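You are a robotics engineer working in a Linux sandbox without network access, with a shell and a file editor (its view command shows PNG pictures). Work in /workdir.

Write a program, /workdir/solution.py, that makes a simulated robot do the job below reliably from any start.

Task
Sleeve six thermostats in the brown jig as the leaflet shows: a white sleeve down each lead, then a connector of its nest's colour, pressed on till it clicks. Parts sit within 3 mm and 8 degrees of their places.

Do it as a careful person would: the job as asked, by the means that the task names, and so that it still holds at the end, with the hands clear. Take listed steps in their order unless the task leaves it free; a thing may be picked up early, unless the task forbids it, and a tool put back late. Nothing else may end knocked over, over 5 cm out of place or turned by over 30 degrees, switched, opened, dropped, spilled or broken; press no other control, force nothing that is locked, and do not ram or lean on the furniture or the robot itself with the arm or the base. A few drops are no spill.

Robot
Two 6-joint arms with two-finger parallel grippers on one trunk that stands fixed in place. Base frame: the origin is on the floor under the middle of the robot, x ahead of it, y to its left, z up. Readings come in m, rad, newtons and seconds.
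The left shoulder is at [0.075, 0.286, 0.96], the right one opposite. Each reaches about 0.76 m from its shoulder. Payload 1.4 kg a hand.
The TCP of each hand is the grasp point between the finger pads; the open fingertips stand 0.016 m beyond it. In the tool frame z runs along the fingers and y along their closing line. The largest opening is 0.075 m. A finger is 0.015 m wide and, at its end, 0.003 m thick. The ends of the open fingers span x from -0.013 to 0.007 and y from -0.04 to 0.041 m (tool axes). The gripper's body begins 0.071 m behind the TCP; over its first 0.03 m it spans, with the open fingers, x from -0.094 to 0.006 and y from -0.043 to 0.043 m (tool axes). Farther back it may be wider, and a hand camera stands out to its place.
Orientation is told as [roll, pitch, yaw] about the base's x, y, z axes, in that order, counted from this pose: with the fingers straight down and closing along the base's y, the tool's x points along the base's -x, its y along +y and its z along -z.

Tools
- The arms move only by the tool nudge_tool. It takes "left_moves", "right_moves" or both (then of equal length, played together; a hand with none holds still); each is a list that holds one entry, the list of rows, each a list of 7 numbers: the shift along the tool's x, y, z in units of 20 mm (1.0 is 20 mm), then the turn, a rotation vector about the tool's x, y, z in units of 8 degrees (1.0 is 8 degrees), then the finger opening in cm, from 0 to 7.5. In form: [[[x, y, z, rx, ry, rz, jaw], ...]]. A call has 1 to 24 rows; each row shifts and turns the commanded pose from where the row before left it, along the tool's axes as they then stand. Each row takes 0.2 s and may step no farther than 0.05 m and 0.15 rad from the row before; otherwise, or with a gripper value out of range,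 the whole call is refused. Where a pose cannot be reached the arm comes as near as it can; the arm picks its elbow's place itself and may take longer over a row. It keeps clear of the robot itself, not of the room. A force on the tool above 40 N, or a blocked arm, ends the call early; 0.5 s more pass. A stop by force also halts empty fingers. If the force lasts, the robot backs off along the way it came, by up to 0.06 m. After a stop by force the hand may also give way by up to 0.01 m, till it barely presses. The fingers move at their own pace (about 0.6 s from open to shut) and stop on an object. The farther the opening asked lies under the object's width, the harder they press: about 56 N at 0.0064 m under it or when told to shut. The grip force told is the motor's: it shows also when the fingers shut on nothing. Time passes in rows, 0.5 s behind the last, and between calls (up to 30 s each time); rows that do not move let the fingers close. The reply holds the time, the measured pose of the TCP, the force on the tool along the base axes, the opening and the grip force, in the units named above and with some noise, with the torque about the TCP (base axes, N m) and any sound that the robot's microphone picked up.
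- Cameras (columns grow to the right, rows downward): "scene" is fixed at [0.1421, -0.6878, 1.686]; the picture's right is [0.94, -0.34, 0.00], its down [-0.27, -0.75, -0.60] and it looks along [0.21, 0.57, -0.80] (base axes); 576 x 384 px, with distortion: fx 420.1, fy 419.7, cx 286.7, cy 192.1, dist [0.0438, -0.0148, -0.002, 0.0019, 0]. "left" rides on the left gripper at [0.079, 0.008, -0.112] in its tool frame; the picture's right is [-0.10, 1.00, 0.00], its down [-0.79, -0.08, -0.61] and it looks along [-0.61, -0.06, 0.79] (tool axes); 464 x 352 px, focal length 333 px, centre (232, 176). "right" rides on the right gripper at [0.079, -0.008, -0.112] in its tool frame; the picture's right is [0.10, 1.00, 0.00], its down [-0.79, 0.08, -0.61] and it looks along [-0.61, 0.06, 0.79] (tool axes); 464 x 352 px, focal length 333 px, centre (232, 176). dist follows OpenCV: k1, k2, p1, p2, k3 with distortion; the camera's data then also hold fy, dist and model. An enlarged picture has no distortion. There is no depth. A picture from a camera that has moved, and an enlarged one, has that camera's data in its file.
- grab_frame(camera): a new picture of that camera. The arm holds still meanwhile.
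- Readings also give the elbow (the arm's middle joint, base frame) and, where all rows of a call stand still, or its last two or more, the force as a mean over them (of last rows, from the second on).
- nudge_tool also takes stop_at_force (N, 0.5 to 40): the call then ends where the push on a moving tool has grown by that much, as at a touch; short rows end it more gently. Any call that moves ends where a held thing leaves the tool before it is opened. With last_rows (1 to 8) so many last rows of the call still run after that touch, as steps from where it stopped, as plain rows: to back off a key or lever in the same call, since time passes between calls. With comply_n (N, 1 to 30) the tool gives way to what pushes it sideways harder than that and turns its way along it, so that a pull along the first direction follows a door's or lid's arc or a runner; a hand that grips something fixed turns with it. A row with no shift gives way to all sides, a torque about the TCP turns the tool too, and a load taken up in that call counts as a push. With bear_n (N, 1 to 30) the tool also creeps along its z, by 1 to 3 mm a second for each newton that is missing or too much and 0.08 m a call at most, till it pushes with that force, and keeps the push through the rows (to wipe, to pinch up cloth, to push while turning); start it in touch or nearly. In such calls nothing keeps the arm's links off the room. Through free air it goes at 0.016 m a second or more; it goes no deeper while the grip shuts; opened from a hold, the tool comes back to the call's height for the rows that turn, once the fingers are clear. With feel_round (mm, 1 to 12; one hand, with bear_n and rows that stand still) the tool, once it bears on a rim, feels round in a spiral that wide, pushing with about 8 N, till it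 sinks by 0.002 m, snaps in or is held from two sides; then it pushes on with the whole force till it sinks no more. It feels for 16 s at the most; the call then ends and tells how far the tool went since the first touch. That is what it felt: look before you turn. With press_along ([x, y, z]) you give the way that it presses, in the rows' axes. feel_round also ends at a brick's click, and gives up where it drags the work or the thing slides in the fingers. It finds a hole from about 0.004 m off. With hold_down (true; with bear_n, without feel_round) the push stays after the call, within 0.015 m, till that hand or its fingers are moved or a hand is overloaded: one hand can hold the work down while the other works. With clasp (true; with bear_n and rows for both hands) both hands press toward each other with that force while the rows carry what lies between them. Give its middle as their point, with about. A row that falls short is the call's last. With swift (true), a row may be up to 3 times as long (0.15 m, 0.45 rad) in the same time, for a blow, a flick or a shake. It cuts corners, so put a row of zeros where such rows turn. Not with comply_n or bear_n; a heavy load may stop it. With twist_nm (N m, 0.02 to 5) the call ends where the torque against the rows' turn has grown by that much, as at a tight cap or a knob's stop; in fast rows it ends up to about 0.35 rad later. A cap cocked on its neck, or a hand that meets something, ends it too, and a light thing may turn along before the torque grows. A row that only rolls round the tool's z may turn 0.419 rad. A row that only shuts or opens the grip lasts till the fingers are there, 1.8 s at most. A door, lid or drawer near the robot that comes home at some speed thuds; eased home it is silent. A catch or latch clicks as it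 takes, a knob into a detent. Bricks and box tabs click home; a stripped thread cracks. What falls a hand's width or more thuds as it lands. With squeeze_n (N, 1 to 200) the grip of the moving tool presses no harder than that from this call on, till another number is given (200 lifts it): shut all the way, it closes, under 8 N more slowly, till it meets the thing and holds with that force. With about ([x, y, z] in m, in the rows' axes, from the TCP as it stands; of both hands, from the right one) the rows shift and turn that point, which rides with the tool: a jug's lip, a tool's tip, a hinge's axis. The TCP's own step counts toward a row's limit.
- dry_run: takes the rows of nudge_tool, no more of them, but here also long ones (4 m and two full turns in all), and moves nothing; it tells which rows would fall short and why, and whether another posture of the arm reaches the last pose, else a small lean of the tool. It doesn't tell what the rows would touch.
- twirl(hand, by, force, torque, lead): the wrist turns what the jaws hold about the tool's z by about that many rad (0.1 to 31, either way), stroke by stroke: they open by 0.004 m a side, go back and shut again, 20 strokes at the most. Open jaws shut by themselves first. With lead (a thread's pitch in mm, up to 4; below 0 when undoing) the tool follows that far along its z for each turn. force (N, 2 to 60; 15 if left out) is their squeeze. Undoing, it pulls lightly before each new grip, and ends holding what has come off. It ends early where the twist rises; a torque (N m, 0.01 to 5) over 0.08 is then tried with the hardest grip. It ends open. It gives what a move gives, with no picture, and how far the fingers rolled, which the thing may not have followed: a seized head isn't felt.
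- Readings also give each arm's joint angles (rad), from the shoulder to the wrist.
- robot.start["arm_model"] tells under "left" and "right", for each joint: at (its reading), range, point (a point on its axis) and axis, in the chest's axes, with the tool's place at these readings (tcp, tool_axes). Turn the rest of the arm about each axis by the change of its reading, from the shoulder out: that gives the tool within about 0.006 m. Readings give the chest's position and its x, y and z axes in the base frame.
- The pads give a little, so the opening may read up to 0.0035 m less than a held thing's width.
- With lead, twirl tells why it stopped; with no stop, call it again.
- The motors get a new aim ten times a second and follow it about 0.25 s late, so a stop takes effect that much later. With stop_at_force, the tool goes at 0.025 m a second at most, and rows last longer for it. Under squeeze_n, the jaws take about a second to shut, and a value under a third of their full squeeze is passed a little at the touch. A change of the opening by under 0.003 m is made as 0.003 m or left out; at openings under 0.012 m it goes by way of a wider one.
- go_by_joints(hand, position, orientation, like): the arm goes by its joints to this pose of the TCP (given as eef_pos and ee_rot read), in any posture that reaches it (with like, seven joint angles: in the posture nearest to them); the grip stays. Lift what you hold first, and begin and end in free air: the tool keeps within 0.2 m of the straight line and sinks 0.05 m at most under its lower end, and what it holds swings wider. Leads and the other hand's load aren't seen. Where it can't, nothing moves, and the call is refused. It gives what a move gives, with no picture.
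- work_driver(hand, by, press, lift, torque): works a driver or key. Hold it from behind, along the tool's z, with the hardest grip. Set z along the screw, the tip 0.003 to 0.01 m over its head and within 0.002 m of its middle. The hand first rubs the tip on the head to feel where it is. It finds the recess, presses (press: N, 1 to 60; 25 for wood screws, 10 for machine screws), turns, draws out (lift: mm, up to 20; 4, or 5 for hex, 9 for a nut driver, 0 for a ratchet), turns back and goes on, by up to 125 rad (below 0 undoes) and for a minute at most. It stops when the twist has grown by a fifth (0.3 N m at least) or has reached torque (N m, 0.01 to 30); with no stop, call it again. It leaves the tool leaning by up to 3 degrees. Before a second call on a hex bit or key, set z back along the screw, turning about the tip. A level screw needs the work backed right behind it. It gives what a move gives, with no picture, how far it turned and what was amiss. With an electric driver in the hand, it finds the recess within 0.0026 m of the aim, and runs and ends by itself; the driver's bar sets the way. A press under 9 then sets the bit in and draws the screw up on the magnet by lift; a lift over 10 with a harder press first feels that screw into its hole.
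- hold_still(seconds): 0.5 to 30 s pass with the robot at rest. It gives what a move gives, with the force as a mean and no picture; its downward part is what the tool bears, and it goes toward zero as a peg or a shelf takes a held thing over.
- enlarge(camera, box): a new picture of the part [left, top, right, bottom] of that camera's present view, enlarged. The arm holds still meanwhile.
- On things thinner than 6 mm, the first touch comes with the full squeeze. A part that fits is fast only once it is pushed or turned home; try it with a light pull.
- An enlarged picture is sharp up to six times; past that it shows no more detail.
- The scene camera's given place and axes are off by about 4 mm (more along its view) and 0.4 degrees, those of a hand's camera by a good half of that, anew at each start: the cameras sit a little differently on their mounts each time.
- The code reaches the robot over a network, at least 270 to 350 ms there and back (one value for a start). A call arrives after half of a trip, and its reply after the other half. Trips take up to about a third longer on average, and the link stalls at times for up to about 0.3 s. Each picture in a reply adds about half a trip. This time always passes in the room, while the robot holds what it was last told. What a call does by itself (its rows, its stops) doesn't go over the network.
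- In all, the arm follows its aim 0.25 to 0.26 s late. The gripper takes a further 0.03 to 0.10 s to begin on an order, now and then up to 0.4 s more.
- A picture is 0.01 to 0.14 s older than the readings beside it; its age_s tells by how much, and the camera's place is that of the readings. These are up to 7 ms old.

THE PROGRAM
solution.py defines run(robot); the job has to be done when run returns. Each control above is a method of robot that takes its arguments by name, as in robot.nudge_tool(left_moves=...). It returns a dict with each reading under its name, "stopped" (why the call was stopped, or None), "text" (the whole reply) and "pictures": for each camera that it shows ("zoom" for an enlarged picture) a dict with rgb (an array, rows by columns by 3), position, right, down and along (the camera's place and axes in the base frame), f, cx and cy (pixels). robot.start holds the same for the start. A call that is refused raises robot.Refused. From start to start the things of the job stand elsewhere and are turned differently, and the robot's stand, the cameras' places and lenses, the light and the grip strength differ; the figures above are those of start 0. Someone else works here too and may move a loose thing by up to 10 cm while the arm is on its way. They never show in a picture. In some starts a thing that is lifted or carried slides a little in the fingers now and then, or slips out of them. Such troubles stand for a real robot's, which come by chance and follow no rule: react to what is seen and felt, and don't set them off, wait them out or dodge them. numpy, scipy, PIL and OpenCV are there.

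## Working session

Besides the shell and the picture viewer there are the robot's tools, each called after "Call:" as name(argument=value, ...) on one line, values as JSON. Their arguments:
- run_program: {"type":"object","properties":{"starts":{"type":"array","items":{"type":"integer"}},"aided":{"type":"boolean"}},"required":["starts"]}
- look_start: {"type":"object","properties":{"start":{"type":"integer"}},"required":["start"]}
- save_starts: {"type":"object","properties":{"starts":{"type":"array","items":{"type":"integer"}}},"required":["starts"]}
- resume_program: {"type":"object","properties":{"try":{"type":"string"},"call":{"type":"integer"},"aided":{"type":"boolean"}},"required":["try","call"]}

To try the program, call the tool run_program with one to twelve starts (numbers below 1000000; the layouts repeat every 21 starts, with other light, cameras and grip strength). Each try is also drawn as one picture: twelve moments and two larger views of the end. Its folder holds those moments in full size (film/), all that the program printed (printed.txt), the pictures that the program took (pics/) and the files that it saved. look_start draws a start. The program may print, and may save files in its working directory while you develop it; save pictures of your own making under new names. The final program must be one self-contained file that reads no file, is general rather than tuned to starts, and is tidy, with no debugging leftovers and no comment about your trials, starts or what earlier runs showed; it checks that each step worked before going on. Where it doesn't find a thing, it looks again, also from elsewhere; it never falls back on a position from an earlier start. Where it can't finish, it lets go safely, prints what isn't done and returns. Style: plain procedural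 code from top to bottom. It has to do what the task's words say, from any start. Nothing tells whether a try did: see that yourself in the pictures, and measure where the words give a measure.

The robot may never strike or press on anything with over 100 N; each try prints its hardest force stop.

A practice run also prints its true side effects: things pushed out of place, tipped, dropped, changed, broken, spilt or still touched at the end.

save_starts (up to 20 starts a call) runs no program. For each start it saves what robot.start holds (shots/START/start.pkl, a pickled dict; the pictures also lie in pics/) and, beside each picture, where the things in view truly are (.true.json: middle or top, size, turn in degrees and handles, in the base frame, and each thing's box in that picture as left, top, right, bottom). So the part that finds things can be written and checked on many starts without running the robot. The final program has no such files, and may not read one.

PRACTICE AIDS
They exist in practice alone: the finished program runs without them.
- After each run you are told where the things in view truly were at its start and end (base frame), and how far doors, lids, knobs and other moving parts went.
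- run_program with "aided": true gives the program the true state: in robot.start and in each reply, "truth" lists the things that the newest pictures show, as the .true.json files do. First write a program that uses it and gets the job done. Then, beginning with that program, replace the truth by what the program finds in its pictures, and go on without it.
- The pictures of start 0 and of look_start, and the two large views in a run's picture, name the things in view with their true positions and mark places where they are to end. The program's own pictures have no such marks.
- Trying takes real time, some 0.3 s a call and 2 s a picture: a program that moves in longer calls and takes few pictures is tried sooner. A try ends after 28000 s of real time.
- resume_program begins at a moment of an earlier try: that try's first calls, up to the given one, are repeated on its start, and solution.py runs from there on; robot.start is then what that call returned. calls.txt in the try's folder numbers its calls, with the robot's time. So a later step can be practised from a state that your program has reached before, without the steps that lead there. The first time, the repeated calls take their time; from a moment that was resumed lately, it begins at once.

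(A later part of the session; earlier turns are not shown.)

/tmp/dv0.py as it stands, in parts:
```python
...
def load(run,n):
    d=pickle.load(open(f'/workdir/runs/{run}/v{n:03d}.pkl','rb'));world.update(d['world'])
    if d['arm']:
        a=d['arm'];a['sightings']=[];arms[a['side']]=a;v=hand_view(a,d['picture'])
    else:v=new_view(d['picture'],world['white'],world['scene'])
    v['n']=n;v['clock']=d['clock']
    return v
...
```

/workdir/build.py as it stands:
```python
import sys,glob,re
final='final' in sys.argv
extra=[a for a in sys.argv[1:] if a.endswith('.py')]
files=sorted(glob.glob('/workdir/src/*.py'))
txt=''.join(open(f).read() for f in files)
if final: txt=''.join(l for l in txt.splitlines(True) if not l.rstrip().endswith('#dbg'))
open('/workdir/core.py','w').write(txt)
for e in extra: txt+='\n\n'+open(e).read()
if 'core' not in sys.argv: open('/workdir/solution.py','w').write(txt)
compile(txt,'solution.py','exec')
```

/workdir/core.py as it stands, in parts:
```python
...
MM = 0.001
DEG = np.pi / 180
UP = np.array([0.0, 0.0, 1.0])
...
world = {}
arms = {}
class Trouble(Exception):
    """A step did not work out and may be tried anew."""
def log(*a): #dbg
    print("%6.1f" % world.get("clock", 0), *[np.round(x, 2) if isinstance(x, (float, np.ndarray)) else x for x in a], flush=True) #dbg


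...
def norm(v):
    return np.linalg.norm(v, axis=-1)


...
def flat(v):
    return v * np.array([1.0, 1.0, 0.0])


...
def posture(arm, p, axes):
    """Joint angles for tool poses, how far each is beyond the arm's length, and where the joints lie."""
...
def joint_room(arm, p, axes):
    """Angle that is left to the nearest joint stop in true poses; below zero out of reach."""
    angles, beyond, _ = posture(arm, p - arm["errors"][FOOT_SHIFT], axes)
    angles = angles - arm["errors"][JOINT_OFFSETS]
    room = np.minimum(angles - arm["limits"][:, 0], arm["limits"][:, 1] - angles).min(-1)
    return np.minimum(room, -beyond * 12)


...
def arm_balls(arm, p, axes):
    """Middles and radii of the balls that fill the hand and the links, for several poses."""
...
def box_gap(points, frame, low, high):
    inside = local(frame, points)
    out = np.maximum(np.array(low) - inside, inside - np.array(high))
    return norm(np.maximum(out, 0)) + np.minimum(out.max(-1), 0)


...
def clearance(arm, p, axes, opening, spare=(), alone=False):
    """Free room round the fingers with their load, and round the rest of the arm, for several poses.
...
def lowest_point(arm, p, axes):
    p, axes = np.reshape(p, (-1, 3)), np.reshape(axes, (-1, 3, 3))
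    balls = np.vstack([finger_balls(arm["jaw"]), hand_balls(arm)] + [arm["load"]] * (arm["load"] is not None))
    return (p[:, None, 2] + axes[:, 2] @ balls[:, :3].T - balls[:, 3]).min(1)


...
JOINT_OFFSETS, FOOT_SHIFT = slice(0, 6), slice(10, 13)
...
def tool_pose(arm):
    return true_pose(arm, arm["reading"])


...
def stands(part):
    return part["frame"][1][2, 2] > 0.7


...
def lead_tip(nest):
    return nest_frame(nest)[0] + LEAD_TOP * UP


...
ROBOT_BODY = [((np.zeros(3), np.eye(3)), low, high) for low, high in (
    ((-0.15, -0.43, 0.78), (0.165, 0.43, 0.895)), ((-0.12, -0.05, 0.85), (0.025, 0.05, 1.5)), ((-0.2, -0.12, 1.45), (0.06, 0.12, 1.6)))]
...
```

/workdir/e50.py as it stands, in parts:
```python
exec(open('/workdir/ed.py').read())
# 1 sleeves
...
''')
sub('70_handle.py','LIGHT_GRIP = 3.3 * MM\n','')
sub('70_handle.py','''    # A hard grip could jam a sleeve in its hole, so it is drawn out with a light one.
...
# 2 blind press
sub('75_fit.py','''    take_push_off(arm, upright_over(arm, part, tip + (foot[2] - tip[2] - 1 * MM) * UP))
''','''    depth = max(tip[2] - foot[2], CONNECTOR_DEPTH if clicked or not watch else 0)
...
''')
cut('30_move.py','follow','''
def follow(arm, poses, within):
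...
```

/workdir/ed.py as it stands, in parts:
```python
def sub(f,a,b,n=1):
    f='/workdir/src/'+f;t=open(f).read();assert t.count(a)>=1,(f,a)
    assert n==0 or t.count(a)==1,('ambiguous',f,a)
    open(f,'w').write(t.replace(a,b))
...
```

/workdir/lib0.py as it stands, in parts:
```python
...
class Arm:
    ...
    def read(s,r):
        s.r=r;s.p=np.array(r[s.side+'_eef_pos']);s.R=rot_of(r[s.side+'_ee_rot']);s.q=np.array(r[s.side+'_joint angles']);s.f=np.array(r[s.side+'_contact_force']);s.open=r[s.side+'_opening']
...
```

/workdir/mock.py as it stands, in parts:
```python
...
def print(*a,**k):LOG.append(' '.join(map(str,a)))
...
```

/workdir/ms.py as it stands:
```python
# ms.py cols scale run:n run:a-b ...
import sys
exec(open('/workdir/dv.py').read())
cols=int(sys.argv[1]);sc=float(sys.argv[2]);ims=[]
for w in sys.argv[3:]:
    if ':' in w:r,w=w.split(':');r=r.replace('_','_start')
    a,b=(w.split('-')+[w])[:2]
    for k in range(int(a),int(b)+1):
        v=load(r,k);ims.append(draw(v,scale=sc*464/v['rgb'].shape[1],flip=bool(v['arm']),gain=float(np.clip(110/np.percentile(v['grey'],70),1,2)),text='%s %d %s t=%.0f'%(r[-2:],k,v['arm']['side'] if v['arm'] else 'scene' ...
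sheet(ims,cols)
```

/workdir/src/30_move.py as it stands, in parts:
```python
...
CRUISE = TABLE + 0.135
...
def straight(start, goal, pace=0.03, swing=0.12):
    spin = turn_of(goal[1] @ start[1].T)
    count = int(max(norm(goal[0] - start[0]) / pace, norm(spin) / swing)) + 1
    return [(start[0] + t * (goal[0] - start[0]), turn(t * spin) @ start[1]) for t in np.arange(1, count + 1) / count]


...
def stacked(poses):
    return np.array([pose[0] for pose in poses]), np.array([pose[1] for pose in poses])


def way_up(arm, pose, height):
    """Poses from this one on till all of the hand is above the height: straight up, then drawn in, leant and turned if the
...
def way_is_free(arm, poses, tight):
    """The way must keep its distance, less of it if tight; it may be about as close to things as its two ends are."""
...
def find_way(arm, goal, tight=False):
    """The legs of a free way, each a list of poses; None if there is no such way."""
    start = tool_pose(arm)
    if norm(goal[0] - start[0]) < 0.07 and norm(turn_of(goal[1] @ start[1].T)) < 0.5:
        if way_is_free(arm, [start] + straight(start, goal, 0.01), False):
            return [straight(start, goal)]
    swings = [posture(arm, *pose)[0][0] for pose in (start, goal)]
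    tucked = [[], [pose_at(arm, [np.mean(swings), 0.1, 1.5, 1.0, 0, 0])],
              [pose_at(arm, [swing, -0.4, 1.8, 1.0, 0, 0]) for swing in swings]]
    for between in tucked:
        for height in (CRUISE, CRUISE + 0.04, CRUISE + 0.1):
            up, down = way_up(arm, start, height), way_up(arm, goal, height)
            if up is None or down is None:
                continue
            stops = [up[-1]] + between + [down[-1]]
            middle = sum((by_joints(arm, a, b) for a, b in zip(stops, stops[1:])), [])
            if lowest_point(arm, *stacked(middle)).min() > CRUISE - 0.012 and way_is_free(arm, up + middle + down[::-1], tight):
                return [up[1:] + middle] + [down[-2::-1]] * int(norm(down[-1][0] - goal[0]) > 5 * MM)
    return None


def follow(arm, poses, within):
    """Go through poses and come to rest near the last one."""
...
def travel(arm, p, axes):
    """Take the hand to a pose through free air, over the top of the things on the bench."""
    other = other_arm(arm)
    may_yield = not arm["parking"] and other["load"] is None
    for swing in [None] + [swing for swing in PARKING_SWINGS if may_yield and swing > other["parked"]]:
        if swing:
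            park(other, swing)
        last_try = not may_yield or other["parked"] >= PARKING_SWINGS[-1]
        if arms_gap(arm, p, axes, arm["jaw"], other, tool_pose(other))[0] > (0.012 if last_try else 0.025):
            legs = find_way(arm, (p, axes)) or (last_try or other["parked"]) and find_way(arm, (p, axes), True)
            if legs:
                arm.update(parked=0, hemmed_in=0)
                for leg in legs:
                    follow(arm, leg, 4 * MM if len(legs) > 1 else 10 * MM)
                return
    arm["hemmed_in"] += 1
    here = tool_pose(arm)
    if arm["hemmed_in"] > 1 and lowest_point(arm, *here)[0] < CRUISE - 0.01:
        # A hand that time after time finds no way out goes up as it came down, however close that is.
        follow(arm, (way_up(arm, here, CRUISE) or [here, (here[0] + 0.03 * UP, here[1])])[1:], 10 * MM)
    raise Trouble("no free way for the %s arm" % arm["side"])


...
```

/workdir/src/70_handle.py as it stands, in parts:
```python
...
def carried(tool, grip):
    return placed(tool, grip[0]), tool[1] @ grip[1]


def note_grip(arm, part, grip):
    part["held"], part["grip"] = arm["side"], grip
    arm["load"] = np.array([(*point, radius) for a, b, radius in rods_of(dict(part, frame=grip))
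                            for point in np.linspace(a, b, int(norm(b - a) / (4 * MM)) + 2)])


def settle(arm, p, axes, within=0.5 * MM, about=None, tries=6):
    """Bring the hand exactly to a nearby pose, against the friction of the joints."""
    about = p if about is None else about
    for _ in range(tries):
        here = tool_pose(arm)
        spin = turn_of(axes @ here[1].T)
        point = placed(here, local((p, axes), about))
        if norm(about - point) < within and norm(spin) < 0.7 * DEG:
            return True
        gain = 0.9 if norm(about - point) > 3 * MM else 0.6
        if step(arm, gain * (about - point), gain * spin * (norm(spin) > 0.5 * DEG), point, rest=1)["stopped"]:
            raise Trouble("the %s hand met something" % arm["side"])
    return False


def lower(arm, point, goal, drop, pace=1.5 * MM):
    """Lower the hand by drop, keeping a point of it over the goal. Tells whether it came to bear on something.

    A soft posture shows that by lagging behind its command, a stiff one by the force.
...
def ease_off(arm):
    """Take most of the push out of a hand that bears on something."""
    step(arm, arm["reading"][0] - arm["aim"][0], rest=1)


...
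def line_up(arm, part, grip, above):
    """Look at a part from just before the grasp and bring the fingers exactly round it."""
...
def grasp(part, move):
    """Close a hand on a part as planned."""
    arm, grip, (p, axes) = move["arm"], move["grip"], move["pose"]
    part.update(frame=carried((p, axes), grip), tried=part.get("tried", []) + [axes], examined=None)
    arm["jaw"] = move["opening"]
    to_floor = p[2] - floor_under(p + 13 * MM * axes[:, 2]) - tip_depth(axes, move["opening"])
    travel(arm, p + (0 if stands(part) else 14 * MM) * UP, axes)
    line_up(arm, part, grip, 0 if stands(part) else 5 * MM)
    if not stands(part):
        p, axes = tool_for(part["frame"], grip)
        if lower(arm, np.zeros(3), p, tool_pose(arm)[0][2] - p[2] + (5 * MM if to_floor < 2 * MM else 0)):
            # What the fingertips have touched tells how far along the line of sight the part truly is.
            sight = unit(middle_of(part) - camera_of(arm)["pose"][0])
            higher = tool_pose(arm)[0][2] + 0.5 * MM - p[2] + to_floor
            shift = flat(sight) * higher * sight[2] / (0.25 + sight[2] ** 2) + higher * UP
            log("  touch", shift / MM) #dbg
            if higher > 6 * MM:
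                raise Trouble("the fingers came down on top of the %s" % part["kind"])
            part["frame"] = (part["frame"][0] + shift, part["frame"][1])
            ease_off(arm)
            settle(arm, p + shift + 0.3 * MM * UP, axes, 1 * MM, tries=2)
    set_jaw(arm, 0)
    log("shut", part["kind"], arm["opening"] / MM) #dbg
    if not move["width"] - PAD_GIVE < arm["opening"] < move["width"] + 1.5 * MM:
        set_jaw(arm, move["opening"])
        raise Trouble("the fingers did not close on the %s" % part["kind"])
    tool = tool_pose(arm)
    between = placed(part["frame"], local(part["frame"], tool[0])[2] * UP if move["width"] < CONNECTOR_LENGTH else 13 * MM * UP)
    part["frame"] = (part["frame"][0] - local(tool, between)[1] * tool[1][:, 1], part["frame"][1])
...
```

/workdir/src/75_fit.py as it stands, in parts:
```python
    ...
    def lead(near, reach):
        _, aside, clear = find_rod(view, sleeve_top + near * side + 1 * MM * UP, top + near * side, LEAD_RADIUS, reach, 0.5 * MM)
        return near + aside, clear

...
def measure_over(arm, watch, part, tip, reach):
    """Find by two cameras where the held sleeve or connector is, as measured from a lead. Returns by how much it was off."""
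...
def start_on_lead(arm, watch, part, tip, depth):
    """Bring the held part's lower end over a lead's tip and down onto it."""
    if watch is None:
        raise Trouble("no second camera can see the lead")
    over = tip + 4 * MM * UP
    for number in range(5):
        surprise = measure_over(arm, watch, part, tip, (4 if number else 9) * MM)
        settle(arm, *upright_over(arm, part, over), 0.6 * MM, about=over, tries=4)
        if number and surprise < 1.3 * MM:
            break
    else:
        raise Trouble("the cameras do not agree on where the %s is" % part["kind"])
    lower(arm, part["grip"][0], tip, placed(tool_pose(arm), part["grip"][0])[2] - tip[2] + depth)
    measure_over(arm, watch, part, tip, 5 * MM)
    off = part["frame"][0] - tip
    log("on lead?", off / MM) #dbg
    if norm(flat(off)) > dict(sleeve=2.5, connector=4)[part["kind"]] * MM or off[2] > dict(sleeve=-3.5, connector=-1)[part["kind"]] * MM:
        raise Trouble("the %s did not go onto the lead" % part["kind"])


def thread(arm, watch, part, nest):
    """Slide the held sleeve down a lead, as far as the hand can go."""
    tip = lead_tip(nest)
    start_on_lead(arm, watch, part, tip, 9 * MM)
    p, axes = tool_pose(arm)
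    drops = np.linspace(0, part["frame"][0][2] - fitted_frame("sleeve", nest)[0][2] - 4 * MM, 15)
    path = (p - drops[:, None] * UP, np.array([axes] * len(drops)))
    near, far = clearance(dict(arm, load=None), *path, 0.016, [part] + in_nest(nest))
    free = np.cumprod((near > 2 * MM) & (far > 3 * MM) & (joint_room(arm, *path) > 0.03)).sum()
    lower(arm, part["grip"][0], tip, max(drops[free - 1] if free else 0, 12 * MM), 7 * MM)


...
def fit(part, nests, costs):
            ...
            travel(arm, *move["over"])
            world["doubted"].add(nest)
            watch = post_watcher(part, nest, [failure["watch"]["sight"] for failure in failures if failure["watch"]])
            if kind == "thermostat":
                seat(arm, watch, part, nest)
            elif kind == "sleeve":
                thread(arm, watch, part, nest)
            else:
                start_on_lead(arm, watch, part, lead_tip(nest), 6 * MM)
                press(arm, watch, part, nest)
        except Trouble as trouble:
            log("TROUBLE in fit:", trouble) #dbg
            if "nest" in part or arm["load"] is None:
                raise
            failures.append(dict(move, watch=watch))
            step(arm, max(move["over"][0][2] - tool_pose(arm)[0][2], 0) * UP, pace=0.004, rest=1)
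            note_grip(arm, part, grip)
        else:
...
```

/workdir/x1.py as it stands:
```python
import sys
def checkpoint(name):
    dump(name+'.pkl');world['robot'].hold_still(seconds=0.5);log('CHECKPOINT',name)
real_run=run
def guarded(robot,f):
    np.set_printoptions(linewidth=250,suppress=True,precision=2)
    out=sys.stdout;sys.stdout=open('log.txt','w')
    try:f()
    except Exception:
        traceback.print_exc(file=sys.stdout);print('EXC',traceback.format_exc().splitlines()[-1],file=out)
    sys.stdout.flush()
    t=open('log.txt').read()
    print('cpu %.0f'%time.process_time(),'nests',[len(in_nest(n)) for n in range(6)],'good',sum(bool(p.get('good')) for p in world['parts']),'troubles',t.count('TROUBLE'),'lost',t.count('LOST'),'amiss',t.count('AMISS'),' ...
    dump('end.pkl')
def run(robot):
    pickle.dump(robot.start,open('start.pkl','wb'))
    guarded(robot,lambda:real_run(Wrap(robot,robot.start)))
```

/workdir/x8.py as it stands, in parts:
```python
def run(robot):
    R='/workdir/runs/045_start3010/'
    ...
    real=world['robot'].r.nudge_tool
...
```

```bash
cd /workdir && python3 build.py core >/dev/null; python3 ms.py 3 1.0 045_3010:276-280 ; cat > t44.py <<'E'
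exec(open('/workdir/core.py').read())
np.set_printoptions(linewidth=250,suppress=True,precision=1)
R='runs/045_start3010/'
v=pickle.load(open(R+'v279.pkl','rb'));world.update(v['world']);a=v['arm'];arms['right']=a
arms['left']=pickle.load(open(R+'v285.pkl','rb'))['arm']
p,ax=tool_pose(a);print('tcp',p/MM,'z',ax[:,2].round(2),'x',ax[:,0].round(2),'jaw',a['jaw'],'angles',posture(a,p,ax)[0]/DEG,'room',joint_room(a,p,ax)/DEG)
m,r=arm_balls(a,p[None],ax[None]);print('lowest ball z',((m[0,:,2]-r)/MM).round(0));
print('tips low',lowest_point(a,p,ax)/MM,'force',a['force'],'aim-reading',(a['aim'][0]-a['reading'][0])/MM)
print('body gaps',(np.min([box_gap(m-a['errors'][FOOT_SHIFT],*b) for b in ROBOT_BODY],0)-r)[0].round(3)/MM)
print(ROBOT_BODY)
print('errors',a['errors'][:10]/DEG,a['errors'][10:13]/MM)
E
python3 t44.py; grep -n "146\.\|, -5[0-9][0-9]\.\| -5[0-9][0-9]\." runs/045_start3010/log.txt | cut -c1-200 | head -20
```

```text
tcp [ 150.7 -549.8  776.5] z [-0.2  0.6 -0.8] x [-0.6  0.6  0.6] jaw 0.014000000000000002 angles [-68.3  61.5  65.6  93.    1.8 -17.2] room 10.811959163926742
lowest ball z [ 812.  816.  821.  825.  797.  801.  806.  811.  782.  787.  791.  796.  768.  772.  777.  781.  804.  827.  849.  861.  867.  874.  881.  887.  894.  901.  898.  795.  839.  885.  929.  968. 1006. 1031.  978.]
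tips low [758.1] force [ 2.9 -7.9 14.8] aim-reading [-0.1 -2.7 -3.9]
body gaps [174. 162. 151. 142. 188. 176. 166. 158. 201. 191. 182. 175. 216. 206. 198. 192. 182. 201. 220. 189. 183. 177. 170. 164. 158. 152. 128. 236. 210. 249. 215. 185. 171. 161.  82.]
[((array([0., 0., 0.]), array([[1., 0., 0.],
       [0., 1., 0.],
       [0., 0., 1.]])), (-0.15, -0.43, 0.78), (0.165, 0.43, 0.895)), ((array([0., 0., 0.]), array([[1., 0., 0.],
       [0., 1., 0.],
       [0., 0., 1.]])), (-0.12, -0.05, 0.85), (0.025, 0.05, 1.5)), ((array([0., 0., 0.]), array([[1., 0., 0.],
       [0., 1., 0.],
       [0., 0., 1.]])), (-0.2, -0.12, 1.45), (0.06, 0.12, 1.6))]
errors [ 0.2 -0.3  0.1  1.2  0.1 -0.6  0.5  0.3  1.4  3.8] [ 5.  -1.4  1.2]
54: 241.1 examined thermostat yellow [ 535.94 -146.44  747.  ] 94.71 1.0 0.93
366:1146.7    lower [-0.03 -0.46 -8.88] 0.84 [-0.6 -1.1  0.8]
367:1146.7     lead 174 1.09 0.72
368:1146.7   over 174 part -0.13 0.01 0.03 0.75
369:1146.7   over 175 part 0.18 -0.79 0.01 0.86
370:1146.7   foot [ 0.14 -0.36 -9.38] [-0.32  0.65]
371:1146.7 on lead? [ 0.14 -0.36 -9.38]
684:1758.3 examined connector blue [ 184.84 -577.67  744.5 ] -43.1 -0.0 0.72
686:1770.8 examined connector blue [ 187.03 -575.05  744.5 ] -43.84 -0.0 0.94
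702:1842.8 examined connector yellow [ 146.28 -539.35  744.5 ] -55.65 -0.0 0.92
1643:3992.9     rod sleeve [286.45 -71.17 752.85 286.94 -70.34 751.3 ] [ 98.93  64.18   2.31   6.2    5.6    4.2  146.41]
1645:3992.9     rod sleeve [286.33 -71.25 752.8  287.01 -70.31 751.26] [ 98.61  64.07   2.31   6.19   5.6    4.2  146.  ]
1647:3992.9     rod sleeve [286.35 -71.24 752.81 287.04 -70.29 751.25] [ 98.61  64.06   2.31   6.19   5.6    4.2  146.  ]
1649:3992.9     rod sleeve [286.34 -71.24 752.88 286.84 -70.41 751.28] [ 98.91  64.13   2.31   6.2    5.6    4.2  146.36]
```

View /workdir/pics/a.png

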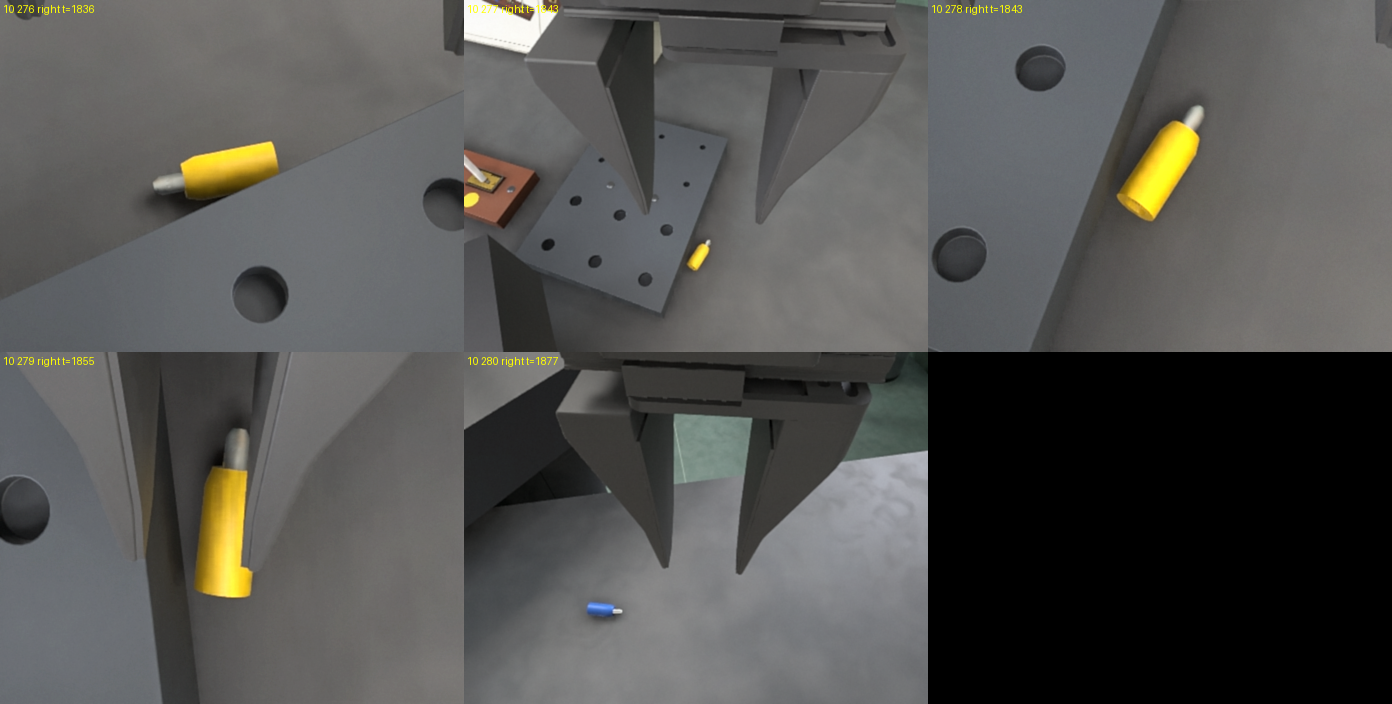

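```bash
cd /workdir && cat ed.py && cat > e60.py <<'E'
exec(open('/workdir/ed.py').read())
sub('30_move.py','''    """The legs of a free way, each a list of poses; None if there is no such way."""''',
'''    """The legs of a free way, each its poses and how exactly it has to end; None if there is no such way.

    The rise is a leg of its own: rows count from the command, and a hand that bears on something is bent away from that.
    """''')
sub('30_move.py','''            return [straight(start, goal)]
''','''            return [(straight(start, goal), 10 * MM)]
''')
sub('30_move.py','''        for height in (CRUISE, CRUISE + 0.04, CRUISE + 0.1):
            up, down = way_up(arm, start, height), way_up(arm, goal, height)
''','''        for height in CRUISE + np.array([15, 40, 0, 100]) * MM:
            up, down = way_up(arm, start, height), way_up(arm, goal, height)
''')
sub('30_move.py','''            if lowest_point(arm, *stacked(middle)).min() > CRUISE - 0.012 and way_is_free(arm, up + middle + down[::-1], tight):
                return [up[1:] + middle] + [down[-2::-1]] * int(norm(down[-1][0] - goal[0]) > 5 * MM)
''','''            high = lowest_point(arm, *stacked(middle)).min() > min(height - 12 * MM, CRUISE + 3 * MM)
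            if high and way_is_free(arm, up + middle + down[::-1], tight):
                rises, sinks = (int(norm(way[-1][0] - way[0][0]) > 5 * MM) for way in (up, down))
                return [(up[1:], 12 * MM)] * rises + [(middle, (4 if sinks else 10) * MM)] + [(down[-2::-1], 4 * MM)] * sinks
''')
sub('30_move.py','''                    follow(arm, leg, 4 * MM if len(legs) > 1 else 10 * MM)
''','''                    follow(arm, *leg)
''')
sub('70_handle.py','''            raise Trouble("the %s hand met something" % arm["side"])
    return False
''','''            raise Trouble("the %s hand met something" % arm["side"])
        if norm(arm["aim"][0] - arm["reading"][0]) > 15 * MM:
            log("  settle held up", (arm["aim"][0] - arm["reading"][0]) / MM, arm["force"]) #dbg
            ease_off(arm)
            break
    return False
''')
sub('70_handle.py','''    travel(arm, p + (0 if stands(part) else 14 * MM) * UP, axes)
    line_up(arm, part, grip, 0 if stands(part) else 5 * MM)
''','''    by_a_wall = clearance(arm, p + 14 * MM * UP, axes, move["opening"], world["parts"])[0][0] < 5 * MM
    arrival, hover = (0, 0) if stands(part) else (30 * MM, 24 * MM) if by_a_wall else (14 * MM, 5 * MM)
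    log("  hover", hover / MM) #dbg
    travel(arm, p + arrival * UP, axes)
    line_up(arm, part, grip, hover)
''')
sub('70_handle.py','''            log("  touch", shift / MM) #dbg
            if higher > 6 * MM:
                raise Trouble("the fingers came down on top of the %s" % part["kind"])
            part["frame"] = (part["frame"][0] + shift, part["frame"][1])
            ease_off(arm)
''','''            log("  touch", shift / MM) #dbg
            ease_off(arm)
            if higher > 6 * MM:
                raise Trouble("the fingers came down on something over the %s" % part["kind"])
            part["frame"] = (part["frame"][0] + shift, part["frame"][1])
''')
sub('75_fit.py','''    measure_over(arm, watch, part, tip, 5 * MM)
    off = part["frame"][0] - tip
    log("on lead?", off / MM) #dbg
    if norm(flat(off)) > dict(sleeve=2.5, connector=4)[part["kind"]] * MM or off[2] > dict(sleeve=-3.5, connector=-1)[part["kind"]] * MM:
        raise Trouble("the %s did not go onto the lead" % part["kind"])

''','''

def set_on_lead(arm, watch, part, tip):
    """Put the held connector's mouth over a lead. Once on, it would draw the thermostat out of its nest if it were lifted
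    again, so a picture that is at odds with the hand's own way does not count."""
    start_on_lead(arm, watch, part, tip, 6 * MM)
    grip = part["grip"]
    try:
        believable = measure_over(arm, watch, part, tip, 5 * MM) < 2.5 * MM
    except Trouble:
        believable = False
    if not believable:
        note_grip(arm, part, grip)
        part["frame"] = carried(tool_pose(arm), grip)
    log("on lead?", (part["frame"][0] - tip) / MM, believable) #dbg
    if part["frame"][0][2] > tip[2] - 1 * MM:
        raise Trouble("the connector did not go onto the lead")

''')
sub('75_fit.py','''    start_on_lead(arm, watch, part, tip, 9 * MM)
''','''    start_on_lead(arm, watch, part, tip, 9 * MM)
    measure_over(arm, watch, part, tip, 5 * MM)
    off = part["frame"][0] - tip
    log("on lead?", off / MM) #dbg
    if norm(flat(off)) > 2.5 * MM or off[2] > -3.5 * MM:
        raise Trouble("the sleeve did not go onto the lead")
''')
sub('75_fit.py','''                start_on_lead(arm, watch, part, lead_tip(nest), 6 * MM)
''','''                set_on_lead(arm, watch, part, lead_tip(nest))
''')
E
python3 e60.py; grep -n "find_way\|follow(" src/*.py; sed -n '/^def start_on_lead/,/^def give_under/p' src/75_fit.py
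```

```text
def sub(f,a,b,n=1):
    f='/workdir/src/'+f;t=open(f).read();assert t.count(a)>=1,(f,a)
    assert n==0 or t.count(a)==1,('ambiguous',f,a)
    open(f,'w').write(t.replace(a,b))
def cut(f,name,new):
    import re
    f='/workdir/src/'+f;t=open(f).read();m=re.search(r'^def '+name+r'\(.*?(?=^\n\n\S|\Z)',t,re.S|re.M);assert m,name
    open(f,'w').write(t[:m.start()]+new.strip('\n')+'\n'+t[m.end():] if new else t[:m.start()]+t[m.end()+2:])
src/30_move.py:162:def find_way(arm, goal, tight=False):
src/30_move.py:188:def follow(arm, poses, within):
src/30_move.py:222:            legs = find_way(arm, (p, axes)) or (last_try or other["parked"]) and find_way(arm, (p, axes), True)
src/30_move.py:226:                    follow(arm, *leg)
src/30_move.py:232:        follow(arm, (way_up(arm, here, CRUISE) or [here, (here[0] + 0.03 * UP, here[1])])[1:], 10 * MM)
src/70_handle.py:201:        follow(arm, up[1:], 10 * MM)
src/75_fit.py:23:        if np.sqrt(number) % 1 == 0 and find_way(watcher, pose):
def start_on_lead(arm, watch, part, tip, depth):
    """Bring the held part's lower end over a lead's tip and down onto it."""
    if watch is None:
        raise Trouble("no second camera can see the lead")
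    over = tip + 4 * MM * UP
    for number in range(5):
        surprise = measure_over(arm, watch, part, tip, (4 if number else 9) * MM)
        settle(arm, *upright_over(arm, part, over), 0.6 * MM, about=over, tries=4)
        if number and surprise < 1.3 * MM:
            break
    else:
        raise Trouble("the cameras do not agree on where the %s is" % part["kind"])
    lower(arm, part["grip"][0], tip, placed(tool_pose(arm), part["grip"][0])[2] - tip[2] + depth)


def set_on_lead(arm, watch, part, tip):
    """Put the held connector's mouth over a lead. Once on, it would draw the thermostat out of its nest if it were lifted
    again, so a picture that is at odds with the hand's own way does not count."""
    start_on_lead(arm, watch, part, tip, 6 * MM)
    grip = part["grip"]
    try:
        believable = measure_over(arm, watch, part, tip, 5 * MM) < 2.5 * MM
    except Trouble:
        believable = False
    if not believable:
        note_grip(arm, part, grip)
        part["frame"] = carried(tool_pose(arm), grip)
    log("on lead?", (part["frame"][0] - tip) / MM, believable) #dbg
    if part["frame"][0][2] > tip[2] - 1 * MM:
        raise Trouble("the connector did not go onto the lead")


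def thread(arm, watch, part, nest):
    """Slide the held sleeve down a lead, as far as the hand can go."""
    tip = lead_tip(nest)
    start_on_lead(arm, watch, part, tip, 9 * MM)
    measure_over(arm, watch, part, tip, 5 * MM)
    off = part["frame"][0] - tip
    log("on lead?", off / MM) #dbg
    if norm(flat(off)) > 2.5 * MM or off[2] > -3.5 * MM:
        raise Trouble("the sleeve did not go onto the lead")
    p, axes = tool_pose(arm)
    drops = np.linspace(0, part["frame"][0][2] - fitted_frame("sleeve", nest)[0][2] - 4 * MM, 15)
    path = (p - drops[:, None] * UP, np.array([axes] * len(drops)))
    near, far = clearance(dict(arm, load=None), *path, 0.016, [part] + in_nest(nest))
    free = np.cumprod((near > 2 * MM) & (far > 3 * MM) & (joint_room(arm, *path) > 0.03)).sum()
    lower(arm, part["grip"][0], tip, max(drops[free - 1] if free else 0, 12 * MM), 7 * MM)


def give_under_push(arm, tool, point, give):
```

```bash
cd /workdir && cat src/80_start.py src/90_job.py
```

```text
# ---------------------------------------------------------------- getting ready

# The robot's own body: the plate that the arms stand on, the pole between them, and the head.
ROBOT_BODY = [((np.zeros(3), np.eye(3)), low, high) for low, high in (
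    ((-0.15, -0.43, 0.78), (0.165, 0.43, 0.895)), ((-0.12, -0.05, 0.85), (0.025, 0.05, 1.5)), ((-0.2, -0.12, 1.45), (0.06, 0.12, 1.6)))]


def wake_up(robot):
    """Get to know the arms and the cameras."""
    world.update(robot=robot, boxes=list(ROBOT_BODY), screens=ROBOT_BODY[:1], supports=[], parts=[], forgotten=[], doubted=set())
    for side in SIDES:
        arms[side] = new_arm(side, robot.start)
        arms[side]["white"] = white_balance(robot.start["pictures"][side]["rgb"])
    take_readings(robot.start)
    scene = new_view(robot.start["pictures"]["scene"], np.ones(3))
    world["scene"], world["white"] = scene["pose"], white_balance(scene["rgb"])


def calibrate_hand(arm):
    """Raise the hand toward the wall to find how its camera sits, and fold the arm away."""
    for swing, pitch in ((0, 0.7), (-0.4, 0.5), (0.4, 0.5), (0, 0.3)):
        travel(arm, *pose_at(arm, [swing, -0.1, 1.3, pitch, 0, 0]))
        if calibrate_camera(arm):
            break
    park(arm)


def seek(find):
    """Look with the scene camera till find gives something, with the arms swung elsewhere for each new try."""
    for swing in (0.9, 1.5, 0.2, 0.9):
        for arm in arms.values():
            park(arm, swing)
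        result = find()
        if result is not None:
            return result
    return None


def sight_jig():
    world.update(dots=np.zeros((6, len(COLOURS))), colours=[None] * 6)
    x = find_jig(look(None))
    if x is None:
        return None
    view = look_closely(None, level_frame(x, JIG_TOP)[0], 0.55)
    x, share = fit_level(view, JIG_EDGES, x, JIG_TOP, (8, 4, 2, 2))
    world["jig"] = level_frame(x, JIG_TOP)
    note_dots(view)
    log("jig", x * 1000, share, world["dots"].max(1)) #dbg
    return world["jig"] if share > 0.4 and world["colours"].count(None) < 3 else None


def sight_holder():
    x = find_holder(look(None, placed(world["jig"], (0, -0.2, 0)), 2))
    if x is None:
        return None
    x, share = fit_level(look_closely(None, level_frame(x, HOLDER_TOP)[0], 0.35), HOLDER_EDGES, x, HOLDER_TOP, (8, 4, 2, 2))
    log("holder", local(world["jig"], level_frame(x, HOLDER_TOP)[0]) * 1000, share) #dbg
    return level_frame(x, HOLDER_TOP)


def find_bench():
    """Find the jig, the holder with its sleeves and the leaflet, and mark what the arms must keep away from."""
    jig = seek(sight_jig)
    if jig is None:
        raise Trouble("the jig was not found")
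    holder = world["holder"] = seek(sight_holder)
    if holder is None:
        raise Trouble("the sleeves were not found")
    x = seek(lambda: find_leaflet(look(None)))
    if x is None:
        raise Trouble("the leaflet was not found, so the way past it is unknown")
    log("leaflet", local(jig, level_frame(x, TABLE)[0]) * 1000, wrap(x[2] - heading(jig[1][:, 0])) / DEG) #dbg
    width, height = LEAFLET_SIZE[0] / 2 + 5 * MM, LEAFLET_SIZE[1] + 5 * MM
    leaflet = ((level_frame(x, TABLE)[0], yawed(x[2]) @ turn([0, LEAFLET_LEAN, 0])), (-4 * MM, -width, 0), (0.2, width, height))
    world["supports"] = [(jig, (-0.032, -0.156, -0.02), (0.024, 0.156, 0)), (holder, (-0.084, -0.062, -0.02), (0.084, 0.062, 0))]
    wall = (jig, (0.41, -2, -0.1), (1, 2, 2))
    neighbour = [(jig, (-0.15, NEIGHBOUR, -0.1), (1, 2, 0.04)), (jig, (0.08, 0.52, -0.1), (1, 2, 0.27))]
    world["screens"] = ROBOT_BODY[:1] + [leaflet]
    world["boxes"] = ROBOT_BODY + [leaflet, wall] + neighbour + world["supports"]
    world["parts"] = [sleeve_in(hole) for hole in HOLDER_SLEEVES]


def true_up(arm):
    """Look at the jig from several sides, to learn how the hand truly stands."""
    sights = []
    for y in (0, 0.06, -0.06, 0, 0.1, -0.1):
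        if len(arm["sightings"]) < 3:
            target = placed(world["jig"], (0, y, 0))
            view = go_and_look(arm, target, (), sights, 0.025 if arm["sightings"] else 0.06)
            log("true up", arm["side"], view["n"], view.get("located"), view.get("fit", [0])[:2]) #dbg
            sights.append(unit(target - view["pose"][0]))
    if not arm["sightings"]:
        raise Trouble("the %s hand's camera does not see the jig" % arm["side"])
    park(arm)


def see_all_dots():
    """Look from close by at the dots whose colour has not shown yet."""
    for nest, spot in enumerate(placed(world["jig"], DOTS)):
        sights = []
        while world["colours"][nest] is None:
            if len(sights) > 2:
                raise Trouble("the colour of nest %d does not show" % (nest + 1))
            sights.append(unit(spot - go_and_look(best_eye(spot, (), sights), spot, (), sights)["pose"][0]))


# ---------------------------------------------------------------- the job

MOST_TRIES = 7


def open_nests(kind, colour=None):
    """The nests that are ready for a part of this kind, and for a connector, of this colour."""
    return [nest for nest in range(6) if len(in_nest(nest)) == KINDS.index(kind)
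            and (kind != "connector" or colour in (None, world["colours"][nest]))]


def nests_for(part):
    """The nests that will need a part like this one; all if it is one too many."""
    return [nest for nest in range(6) if not in_nest(nest, part["kind"])
            and (part["kind"] != "connector" or world["colours"][nest] == part["colour"])] or list(range(6))


def candidates(kind):
    return [part for part in loose(kind) if open_nests(kind, part.get("colour")) and part.get("fails", 0) < MOST_TRIES]


def lacking(kind):
    """Whether too few parts of this kind, or connectors of some colour, are known that may yet be fitted."""
    wanted = [world["colours"][nest] * (kind == "connector") for nest in range(6) if not in_nest(nest, kind)]
    known = [part["colour"] if kind == "connector" else "" for part in loose(kind) if part.get("fails", 0) < MOST_TRIES]
    return any(wanted.count(colour) > known.count(colour) for colour in wanted)


def inspect(part, arm=None):
    """Look closely at a part with the hand that is given, or with the one that gets there best."""
    if part.get("fails", 0) > 2:
        part.pop("hole", None)
    how = examine_holder if "hole" in part else examine if shows_colour(part) else examine_rod
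    how(arm or best_eye(middle_of(part), [part]), part)


def plan_and_take(part, plan):
    """Take a part as plan(sides) chooses, after a fresh look with the hand that does it. Returns the move, or None."""
    fresh = not part.get("examined")
    if fresh:
        inspect(part)
    move = plan(SIDES)
    if move and not (fresh and move["arm"]["side"] == part["examined"]):
        inspect(part, move["arm"])
        move = plan([move["arm"]["side"]])
    if move:
        log("TAKE", part["kind"], part.get("colour"), move["arm"]["side"], "cost", move["cost"], "pitch", pitch_of(move["pose"][1]) / DEG, "grip", local(part["frame"], move["pose"][0]) / MM, move["opening"] / MM) #dbg
        grasp(part, move)
        lift(move["arm"], part)
    return move


def put_away(part):
    """Put a held part on a free place from which it is easy to fit; or else back where it came from; or else straight down."""
    arm = arms[part["held"]]
    part["stuck"] = part.get("stuck", 0) + 1
    if part["stuck"] > 3:
        lower(arm, np.zeros(3), tool_pose(arm)[0], 0.4, 3 * MM)
        ease_off(arm)
        let_go(arm, part, carried(tool_pose(arm), part["grip"]))
        return
    move = choose_move(part, bench_goals(part, nests_for(part)), 0.02) if part["stuck"] < 3 else None
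    log("ASIDE", part["kind"], move and move["frame"][0] * 1000) #dbg
    set_down(arm, part, move["frame"] if move else part["origin"])
    if move:
        part.update(moves=part.get("moves", 0) + 1, tried=[])


def move_aside(part):
    """Move a part to a better place. Tells whether there was a way to."""
    if plan_and_take(part, lambda sides: choose_move(part, bench_goals(part, nests_for(part)), 0.02, False, sides)):
        put_away(part)
        return True
    return False


def in_the_way(part):
    """Whether a connector has to be moved before the thermostats stand in the jig."""
    if support_under(middle_of(part)) == JIG_TOP:
        return True
    if by_the_jig(part) > 0.14 or part.get("moves"):
        return False
    if not part.get("examined"):
        inspect(part)
    move = when_jig_is_full(choose_move, part, *fitting_goals(part, nests_for(part))[:2])
    return move is None or move["cost"] > 2.5


def clear_the_jig():
    """Move the connectors that lie on the jig or close by it. Returns what it costs to fill each nest before the rest are gone."""
    costs = np.zeros(6)
    for part in sorted(loose("connector"), key=by_the_jig):
        if any(part is other for other in world["parts"]) and not part.get("harmless"):
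            part["hitches"] = part.get("hitches", 0) + 1
            if part["hitches"] <= MOST_TRIES:
                part["harmless"] = not in_the_way(part)
                if part["harmless"] or move_aside(part):
                    continue
                part.update(hitches=part["hitches"] - 0.5, examined=None)
            distances = norm(flat(np.array([nest_frame(nest)[0] for nest in range(6)]) - middle_of(part)))
            on_jig = support_under(middle_of(part)) == JIG_TOP
            costs += np.where(on_jig & (distances < 30 * MM), np.inf, 6 * ramp(-distances, -0.15, -0.05))
    return costs


def fit_next(kind):
    """Fit one more part of a kind, or bring one nearer to that. Tells whether there was one to work on."""
    costs = clear_the_jig() if kind == "thermostat" else np.zeros(6)
    if not candidates(kind) or np.isinf(costs[open_nests(kind)]).all():
        return False
    part = min(candidates(kind), key=lambda one: by_the_jig(one) + 0.3 * one.get("fails", 0) - one.get("moves", 0) * (kind == "thermostat"))
    part["fails"] = part.get("fails", 0) + 1
    nests = open_nests(kind, part.get("colour"))
    limit = np.inf if "hole" in part else 5 + 2 * part.get("moves", 0) + part["fails"] + costs[nests].min()

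    def plan(sides):
        move = plan_fitting(part, nests, costs, sides=sides) if part["kind"] == kind else None
        return move if move and move["cost"] < limit else None

    if plan_and_take(part, plan):
        fit(part, nests, costs)
    elif part["kind"] == kind and "hole" not in part and move_aside(part):
        part["fails"] -= 0.5
    return True


def empty_the_hands():
    """After a mishap, put down what is held. What has slipped out right over its nest may have dropped into place."""
    for part in [part for part in world["parts"] if part.get("held")]:
        arm = arms[part["held"]]
        foot = carried(tool_pose(arm), part["grip"])[0]
        below = [nest for nest in open_nests(part["kind"], part.get("colour")) if norm(flat(lead_tip(nest) - foot)) < 8 * MM]
        if "nest" in part:
            leave_fitted(part, part["nest"])
        elif arm["load"] is not None:
            put_away(part)
        elif below:
            log("LOST over its nest", part["kind"], foot * 1000) #dbg
            leave_fitted(part, below[0])
        else:
            log("LOST", part["kind"], foot * 1000) #dbg
            forget(part)
            let_go(arm, part, (flat(foot) + TABLE * UP, np.eye(3)))


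def search(kind):
    """Look for missing parts: in the holder, then with the scene camera, then all over the bench with the hands' cameras,
    beginning where the last one got lost. Tells whether they were found."""
    log("SEARCH", kind) #dbg
    last = ([world["jig"][0]] + [middle_of(part) for part in world["forgotten"] if part["kind"] == kind])[-1]
    places = placed(world["jig"], grid((-0.24, -0.12, 0, 0.12, 0.27), (-0.4, -0.2, 0, 0.2, 0.38), TABLE - JIG_TOP)).reshape(-1, 3)
    checked = []

    def look_over(views):
        if kind in PALE:
            follow_streaks(views, kind, checked)

    if kind == "sleeve":
        attempt(recount_sleeves)
    if lacking(kind):
        attempt(look_over, survey())
    for place in sorted([flat(last) + TABLE * UP, *places], key=lambda one: norm(one - last)):
        if lacking(kind) and room_gap((place + 0.03 * UP)[None], world["parts"])[0] > 0:
            attempt(lambda: look_over([go_and_look(best_eye(place), place, elevation=55 * DEG)]))
    return not lacking(kind)


def attempt(function, *arguments):
    """Tells whether a step went through."""
    try:
        function(*arguments)
        return True
    except Trouble as trouble:
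        log("TROUBLE:", trouble) #dbg
        print("A step failed:", trouble)
        return False


def next_step(progress):
    """Do what is most pressing: clear up after a mishap, check what was just fitted, look for what is missing, or fit more.

    progress counts for each kind how often it was sought in vain.
    """
    empty_the_hands()
    while world["doubted"]:
        nest = world["doubted"].pop()
        if in_nest(nest):
            verify(nest)
    slack = [part for nest in range(6) for part in in_nest(nest, "connector") if not part["good"] and part["fails"] < MOST_TRIES]
    missing = [kind for kind in KINDS if lacking(kind) and progress[kind] < 1]
    kinds = [kind for kind in KINDS if open_nests(kind) and progress[kind] < 3]
    if kinds and kinds[0] != progress.get("stage"): progress["stage"] = kinds[0]; checkpoint(kinds[0]) #dbg
    if slack:
        press_again(slack[0])
    elif missing or kinds:
        if missing or not fit_next(kinds[0]):
            kind = (missing or kinds)[0]
            progress[kind] += 1
            progress[kind] -= 0.8 * search(kind)
    elif not progress["checked"]:
        progress["checked"], world["doubted"] = True, set(range(6))
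    else:
        progress["over"] = True


def do_job():
    progress = dict(dict.fromkeys(KINDS, 0), checked=False, over=False)
    for _ in range(200):
        if not progress["over"]:
            attempt(next_step, progress)


def stand_back():
    empty_the_hands()
    for arm in arms.values():
        park(arm)


def report():
    undone = ["nest %d: %s %s" % (nest + 1, kind, "not rightly fitted" if in_nest(nest, kind) else "missing")
              for nest in range(6) for kind in KINDS if not any(part["good"] for part in in_nest(nest, kind))]
    print("Not done: " + "; ".join(undone) if undone else "All six thermostats are sleeved and have their connectors.")


def run(robot):
    wake_up(robot)
    steps = [(calibrate_hand, arm) for arm in arms.values()] + [(find_bench,), (survey,)]
    steps += [(true_up, arm) for arm in arms.values()] + [(see_all_dots,)]
    if all(any(attempt(*one) for _ in range(3)) for one in steps):
        do_job()
    any(attempt(stand_back) for _ in range(4))
    report()
```

```bash
cd /workdir && cat mk.sh && python3 build.py x0.py x1.py && python3 build.py core && (timeout 560 ./mk.sh 7 11 19 0 13 17 2>&1 | tail -20)
```

```text
#!/bin/bash
# mk.sh layouts...
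cd /workdir; python3 build.py core; echo "$@" | tr ' ' '\n' | xargs -P2 -n1 python3 mock.py 2>&1 | sort -n | cut -c1-${W:-260}
0 nests 333333 t 1694 cpu 89 aside 5 reach 0 amiss 0 {}
7 nests 333333 t 1691 cpu 89 aside 6 reach 0 amiss 0 {}
11 nests 333333 t 1431 cpu 72 aside 2 reach 0 amiss 0 {}
13 nests 333333 t 1687 cpu 94 aside 6 reach 0 amiss 0 {}
17 nests 333333 t 1595 cpu 91 aside 5 reach 0 amiss 0 {}
19 nests 333333 t 1724 cpu 94 aside 6 reach 0 amiss 0 {}
```

```bash
cd /workdir && python3 build.py x0.py x1.py x8.py && ls runs | tail -3
```

```text
045_start3020
045_start3022
046_start3010
```

Call:
resume_program(try="045_start3010", call=1080, aided=true)

```text
start 3010: the program ran to its end; ended at 1881 s after 8 calls; force stops 0; side effects: none; picture: runs/047_start3010/film.png
truly, at the start (base frame, m): stiff-lead thermostat middle [0.29, -0.164, 0.787], turned 11.0 degrees; short sleeve middle [0.264, -0.495, 0.777], turned -135.0 degrees; stiff-lead thermostat middle [0.537, -0.147, 0.787], turned 94.0 degrees; short sleeve middle [0.235, -0.525, 0.777], turned -135.0 degrees; stiff-lead thermostat middle [0.456, -0.055, 0.787], turned 6.0 degrees; short sleeve middle [0.205, -0.554, 0.777], turned -135.0 degrees; stiff-lead thermostat middle [0.583, -0.271, 0.787], turned 112.0 degrees; short sleeve middle [0.296, -0.526, 0.777], turned -135.0 degrees; stiff-lead thermostat middle [0.64, -0.006, 0.787], turned 114.0 degrees; short sleeve middle [0.266, -0.556, 0.777], turned -135.0 degrees; stiff-lead thermostat middle [0.516, 0.013, 0.787], turned 106.0 degrees; short sleeve middle [0.236, -0.585, 0.777], turned -135.0 degrees; red connector middle [0.434, -0.234, 0.759], turned -176.0 degrees; yellow connector middle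 [0.389, -0.37, 0.745], turned -105.0 degrees; blue connector middle [0.219, -0.298, 0.745], turned 141.0 degrees; red connector middle [0.462, -0.418, 0.745], turned 27.0 degrees
truly, at the end (base frame, m): stiff-lead thermostat middle [0.328, -0.358, 0.796], turned -135.0 degrees; short sleeve middle [0.396, -0.29, 0.791], turned -144.0 degrees; stiff-lead thermostat middle [0.463, -0.223, 0.796], turned -135.0 degrees; short sleeve middle [0.361, -0.325, 0.791], turned -124.0 degrees; stiff-lead thermostat middle [0.361, -0.325, 0.796], turned -136.0 degrees; short sleeve middle [0.328, -0.358, 0.791], turned -98.0 degrees; stiff-lead thermostat middle [0.395, -0.291, 0.796], turned -135.0 degrees; short sleeve middle [0.428, -0.256, 0.791], turned -137.0 degrees; stiff-lead thermostat middle [0.293, -0.392, 0.796], turned -136.0 degrees; short sleeve middle [0.293, -0.392, 0.791], turned -53.0 degrees; stiff-lead thermostat middle [0.429, -0.257, 0.796], turned -135.0 degrees; short sleeve middle [0.463, -0.223, 0.791], turned -110.0 degrees; red connector middle [0.463, -0.223, 0.845], turned 165.0 degrees; blue connector middle [0.271, -0.105, 0.744], turned 119.0 degrees; yellow connector middle [0.395, -0.29, 0.845], turned 143.0 degrees; blue connector middle [0.428, -0.257, 0.845], turned 160.0 degrees
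cpu 2 nests [3, 3, 3, 2, 3, 2] good 16 troubles 0 lost 0 amiss 0 clock 1880 aside 0
```

```bash
cd /workdir && grep reading runs/047_start3010/log.txt | cut -c1-200; cp -r src src_bak8; python3 build.py x0.py x1.py && cp solution.py solution_dev048.py
```

```text
1867.5 reading [ 144.1 -554.6  856. ] aim [ 145.22 -551.33  906.29] true [ 149.01 -550.26  858.53] [-9.57 -3.09  0.07]
1869.5 reading [ 145.7 -550.7  907.3] aim [ 145.53 -551.23  906.29] true [ 149.53 -547.78  910.2 ] [-0.81 -0.01  0.02]
1875.3 reading [348.8 -82.4 909.2] aim [341.42 -70.49 904.69] true [348.14 -86.31 911.01] [ 0.42  0.42 -3.52]
1876.8 reading [342.6 -70.9 909.4] aim [341.42 -70.49 904.69] true [343.2  -76.5  911.09] [ 0.56  0.05 -0.4 ]
1878.0 reading [340.5 -69.6 905.3] aim [341.42 -70.49 904.69] true [341.17 -75.23 907.02] [-0.01  0.    0.16]
1879.9 reading [341.8 -70.3 882.3] aim [341.32 -70.4  882.8 ] true [341.57 -74.79 884.09] [-0.06  0.1  -0.07]
```

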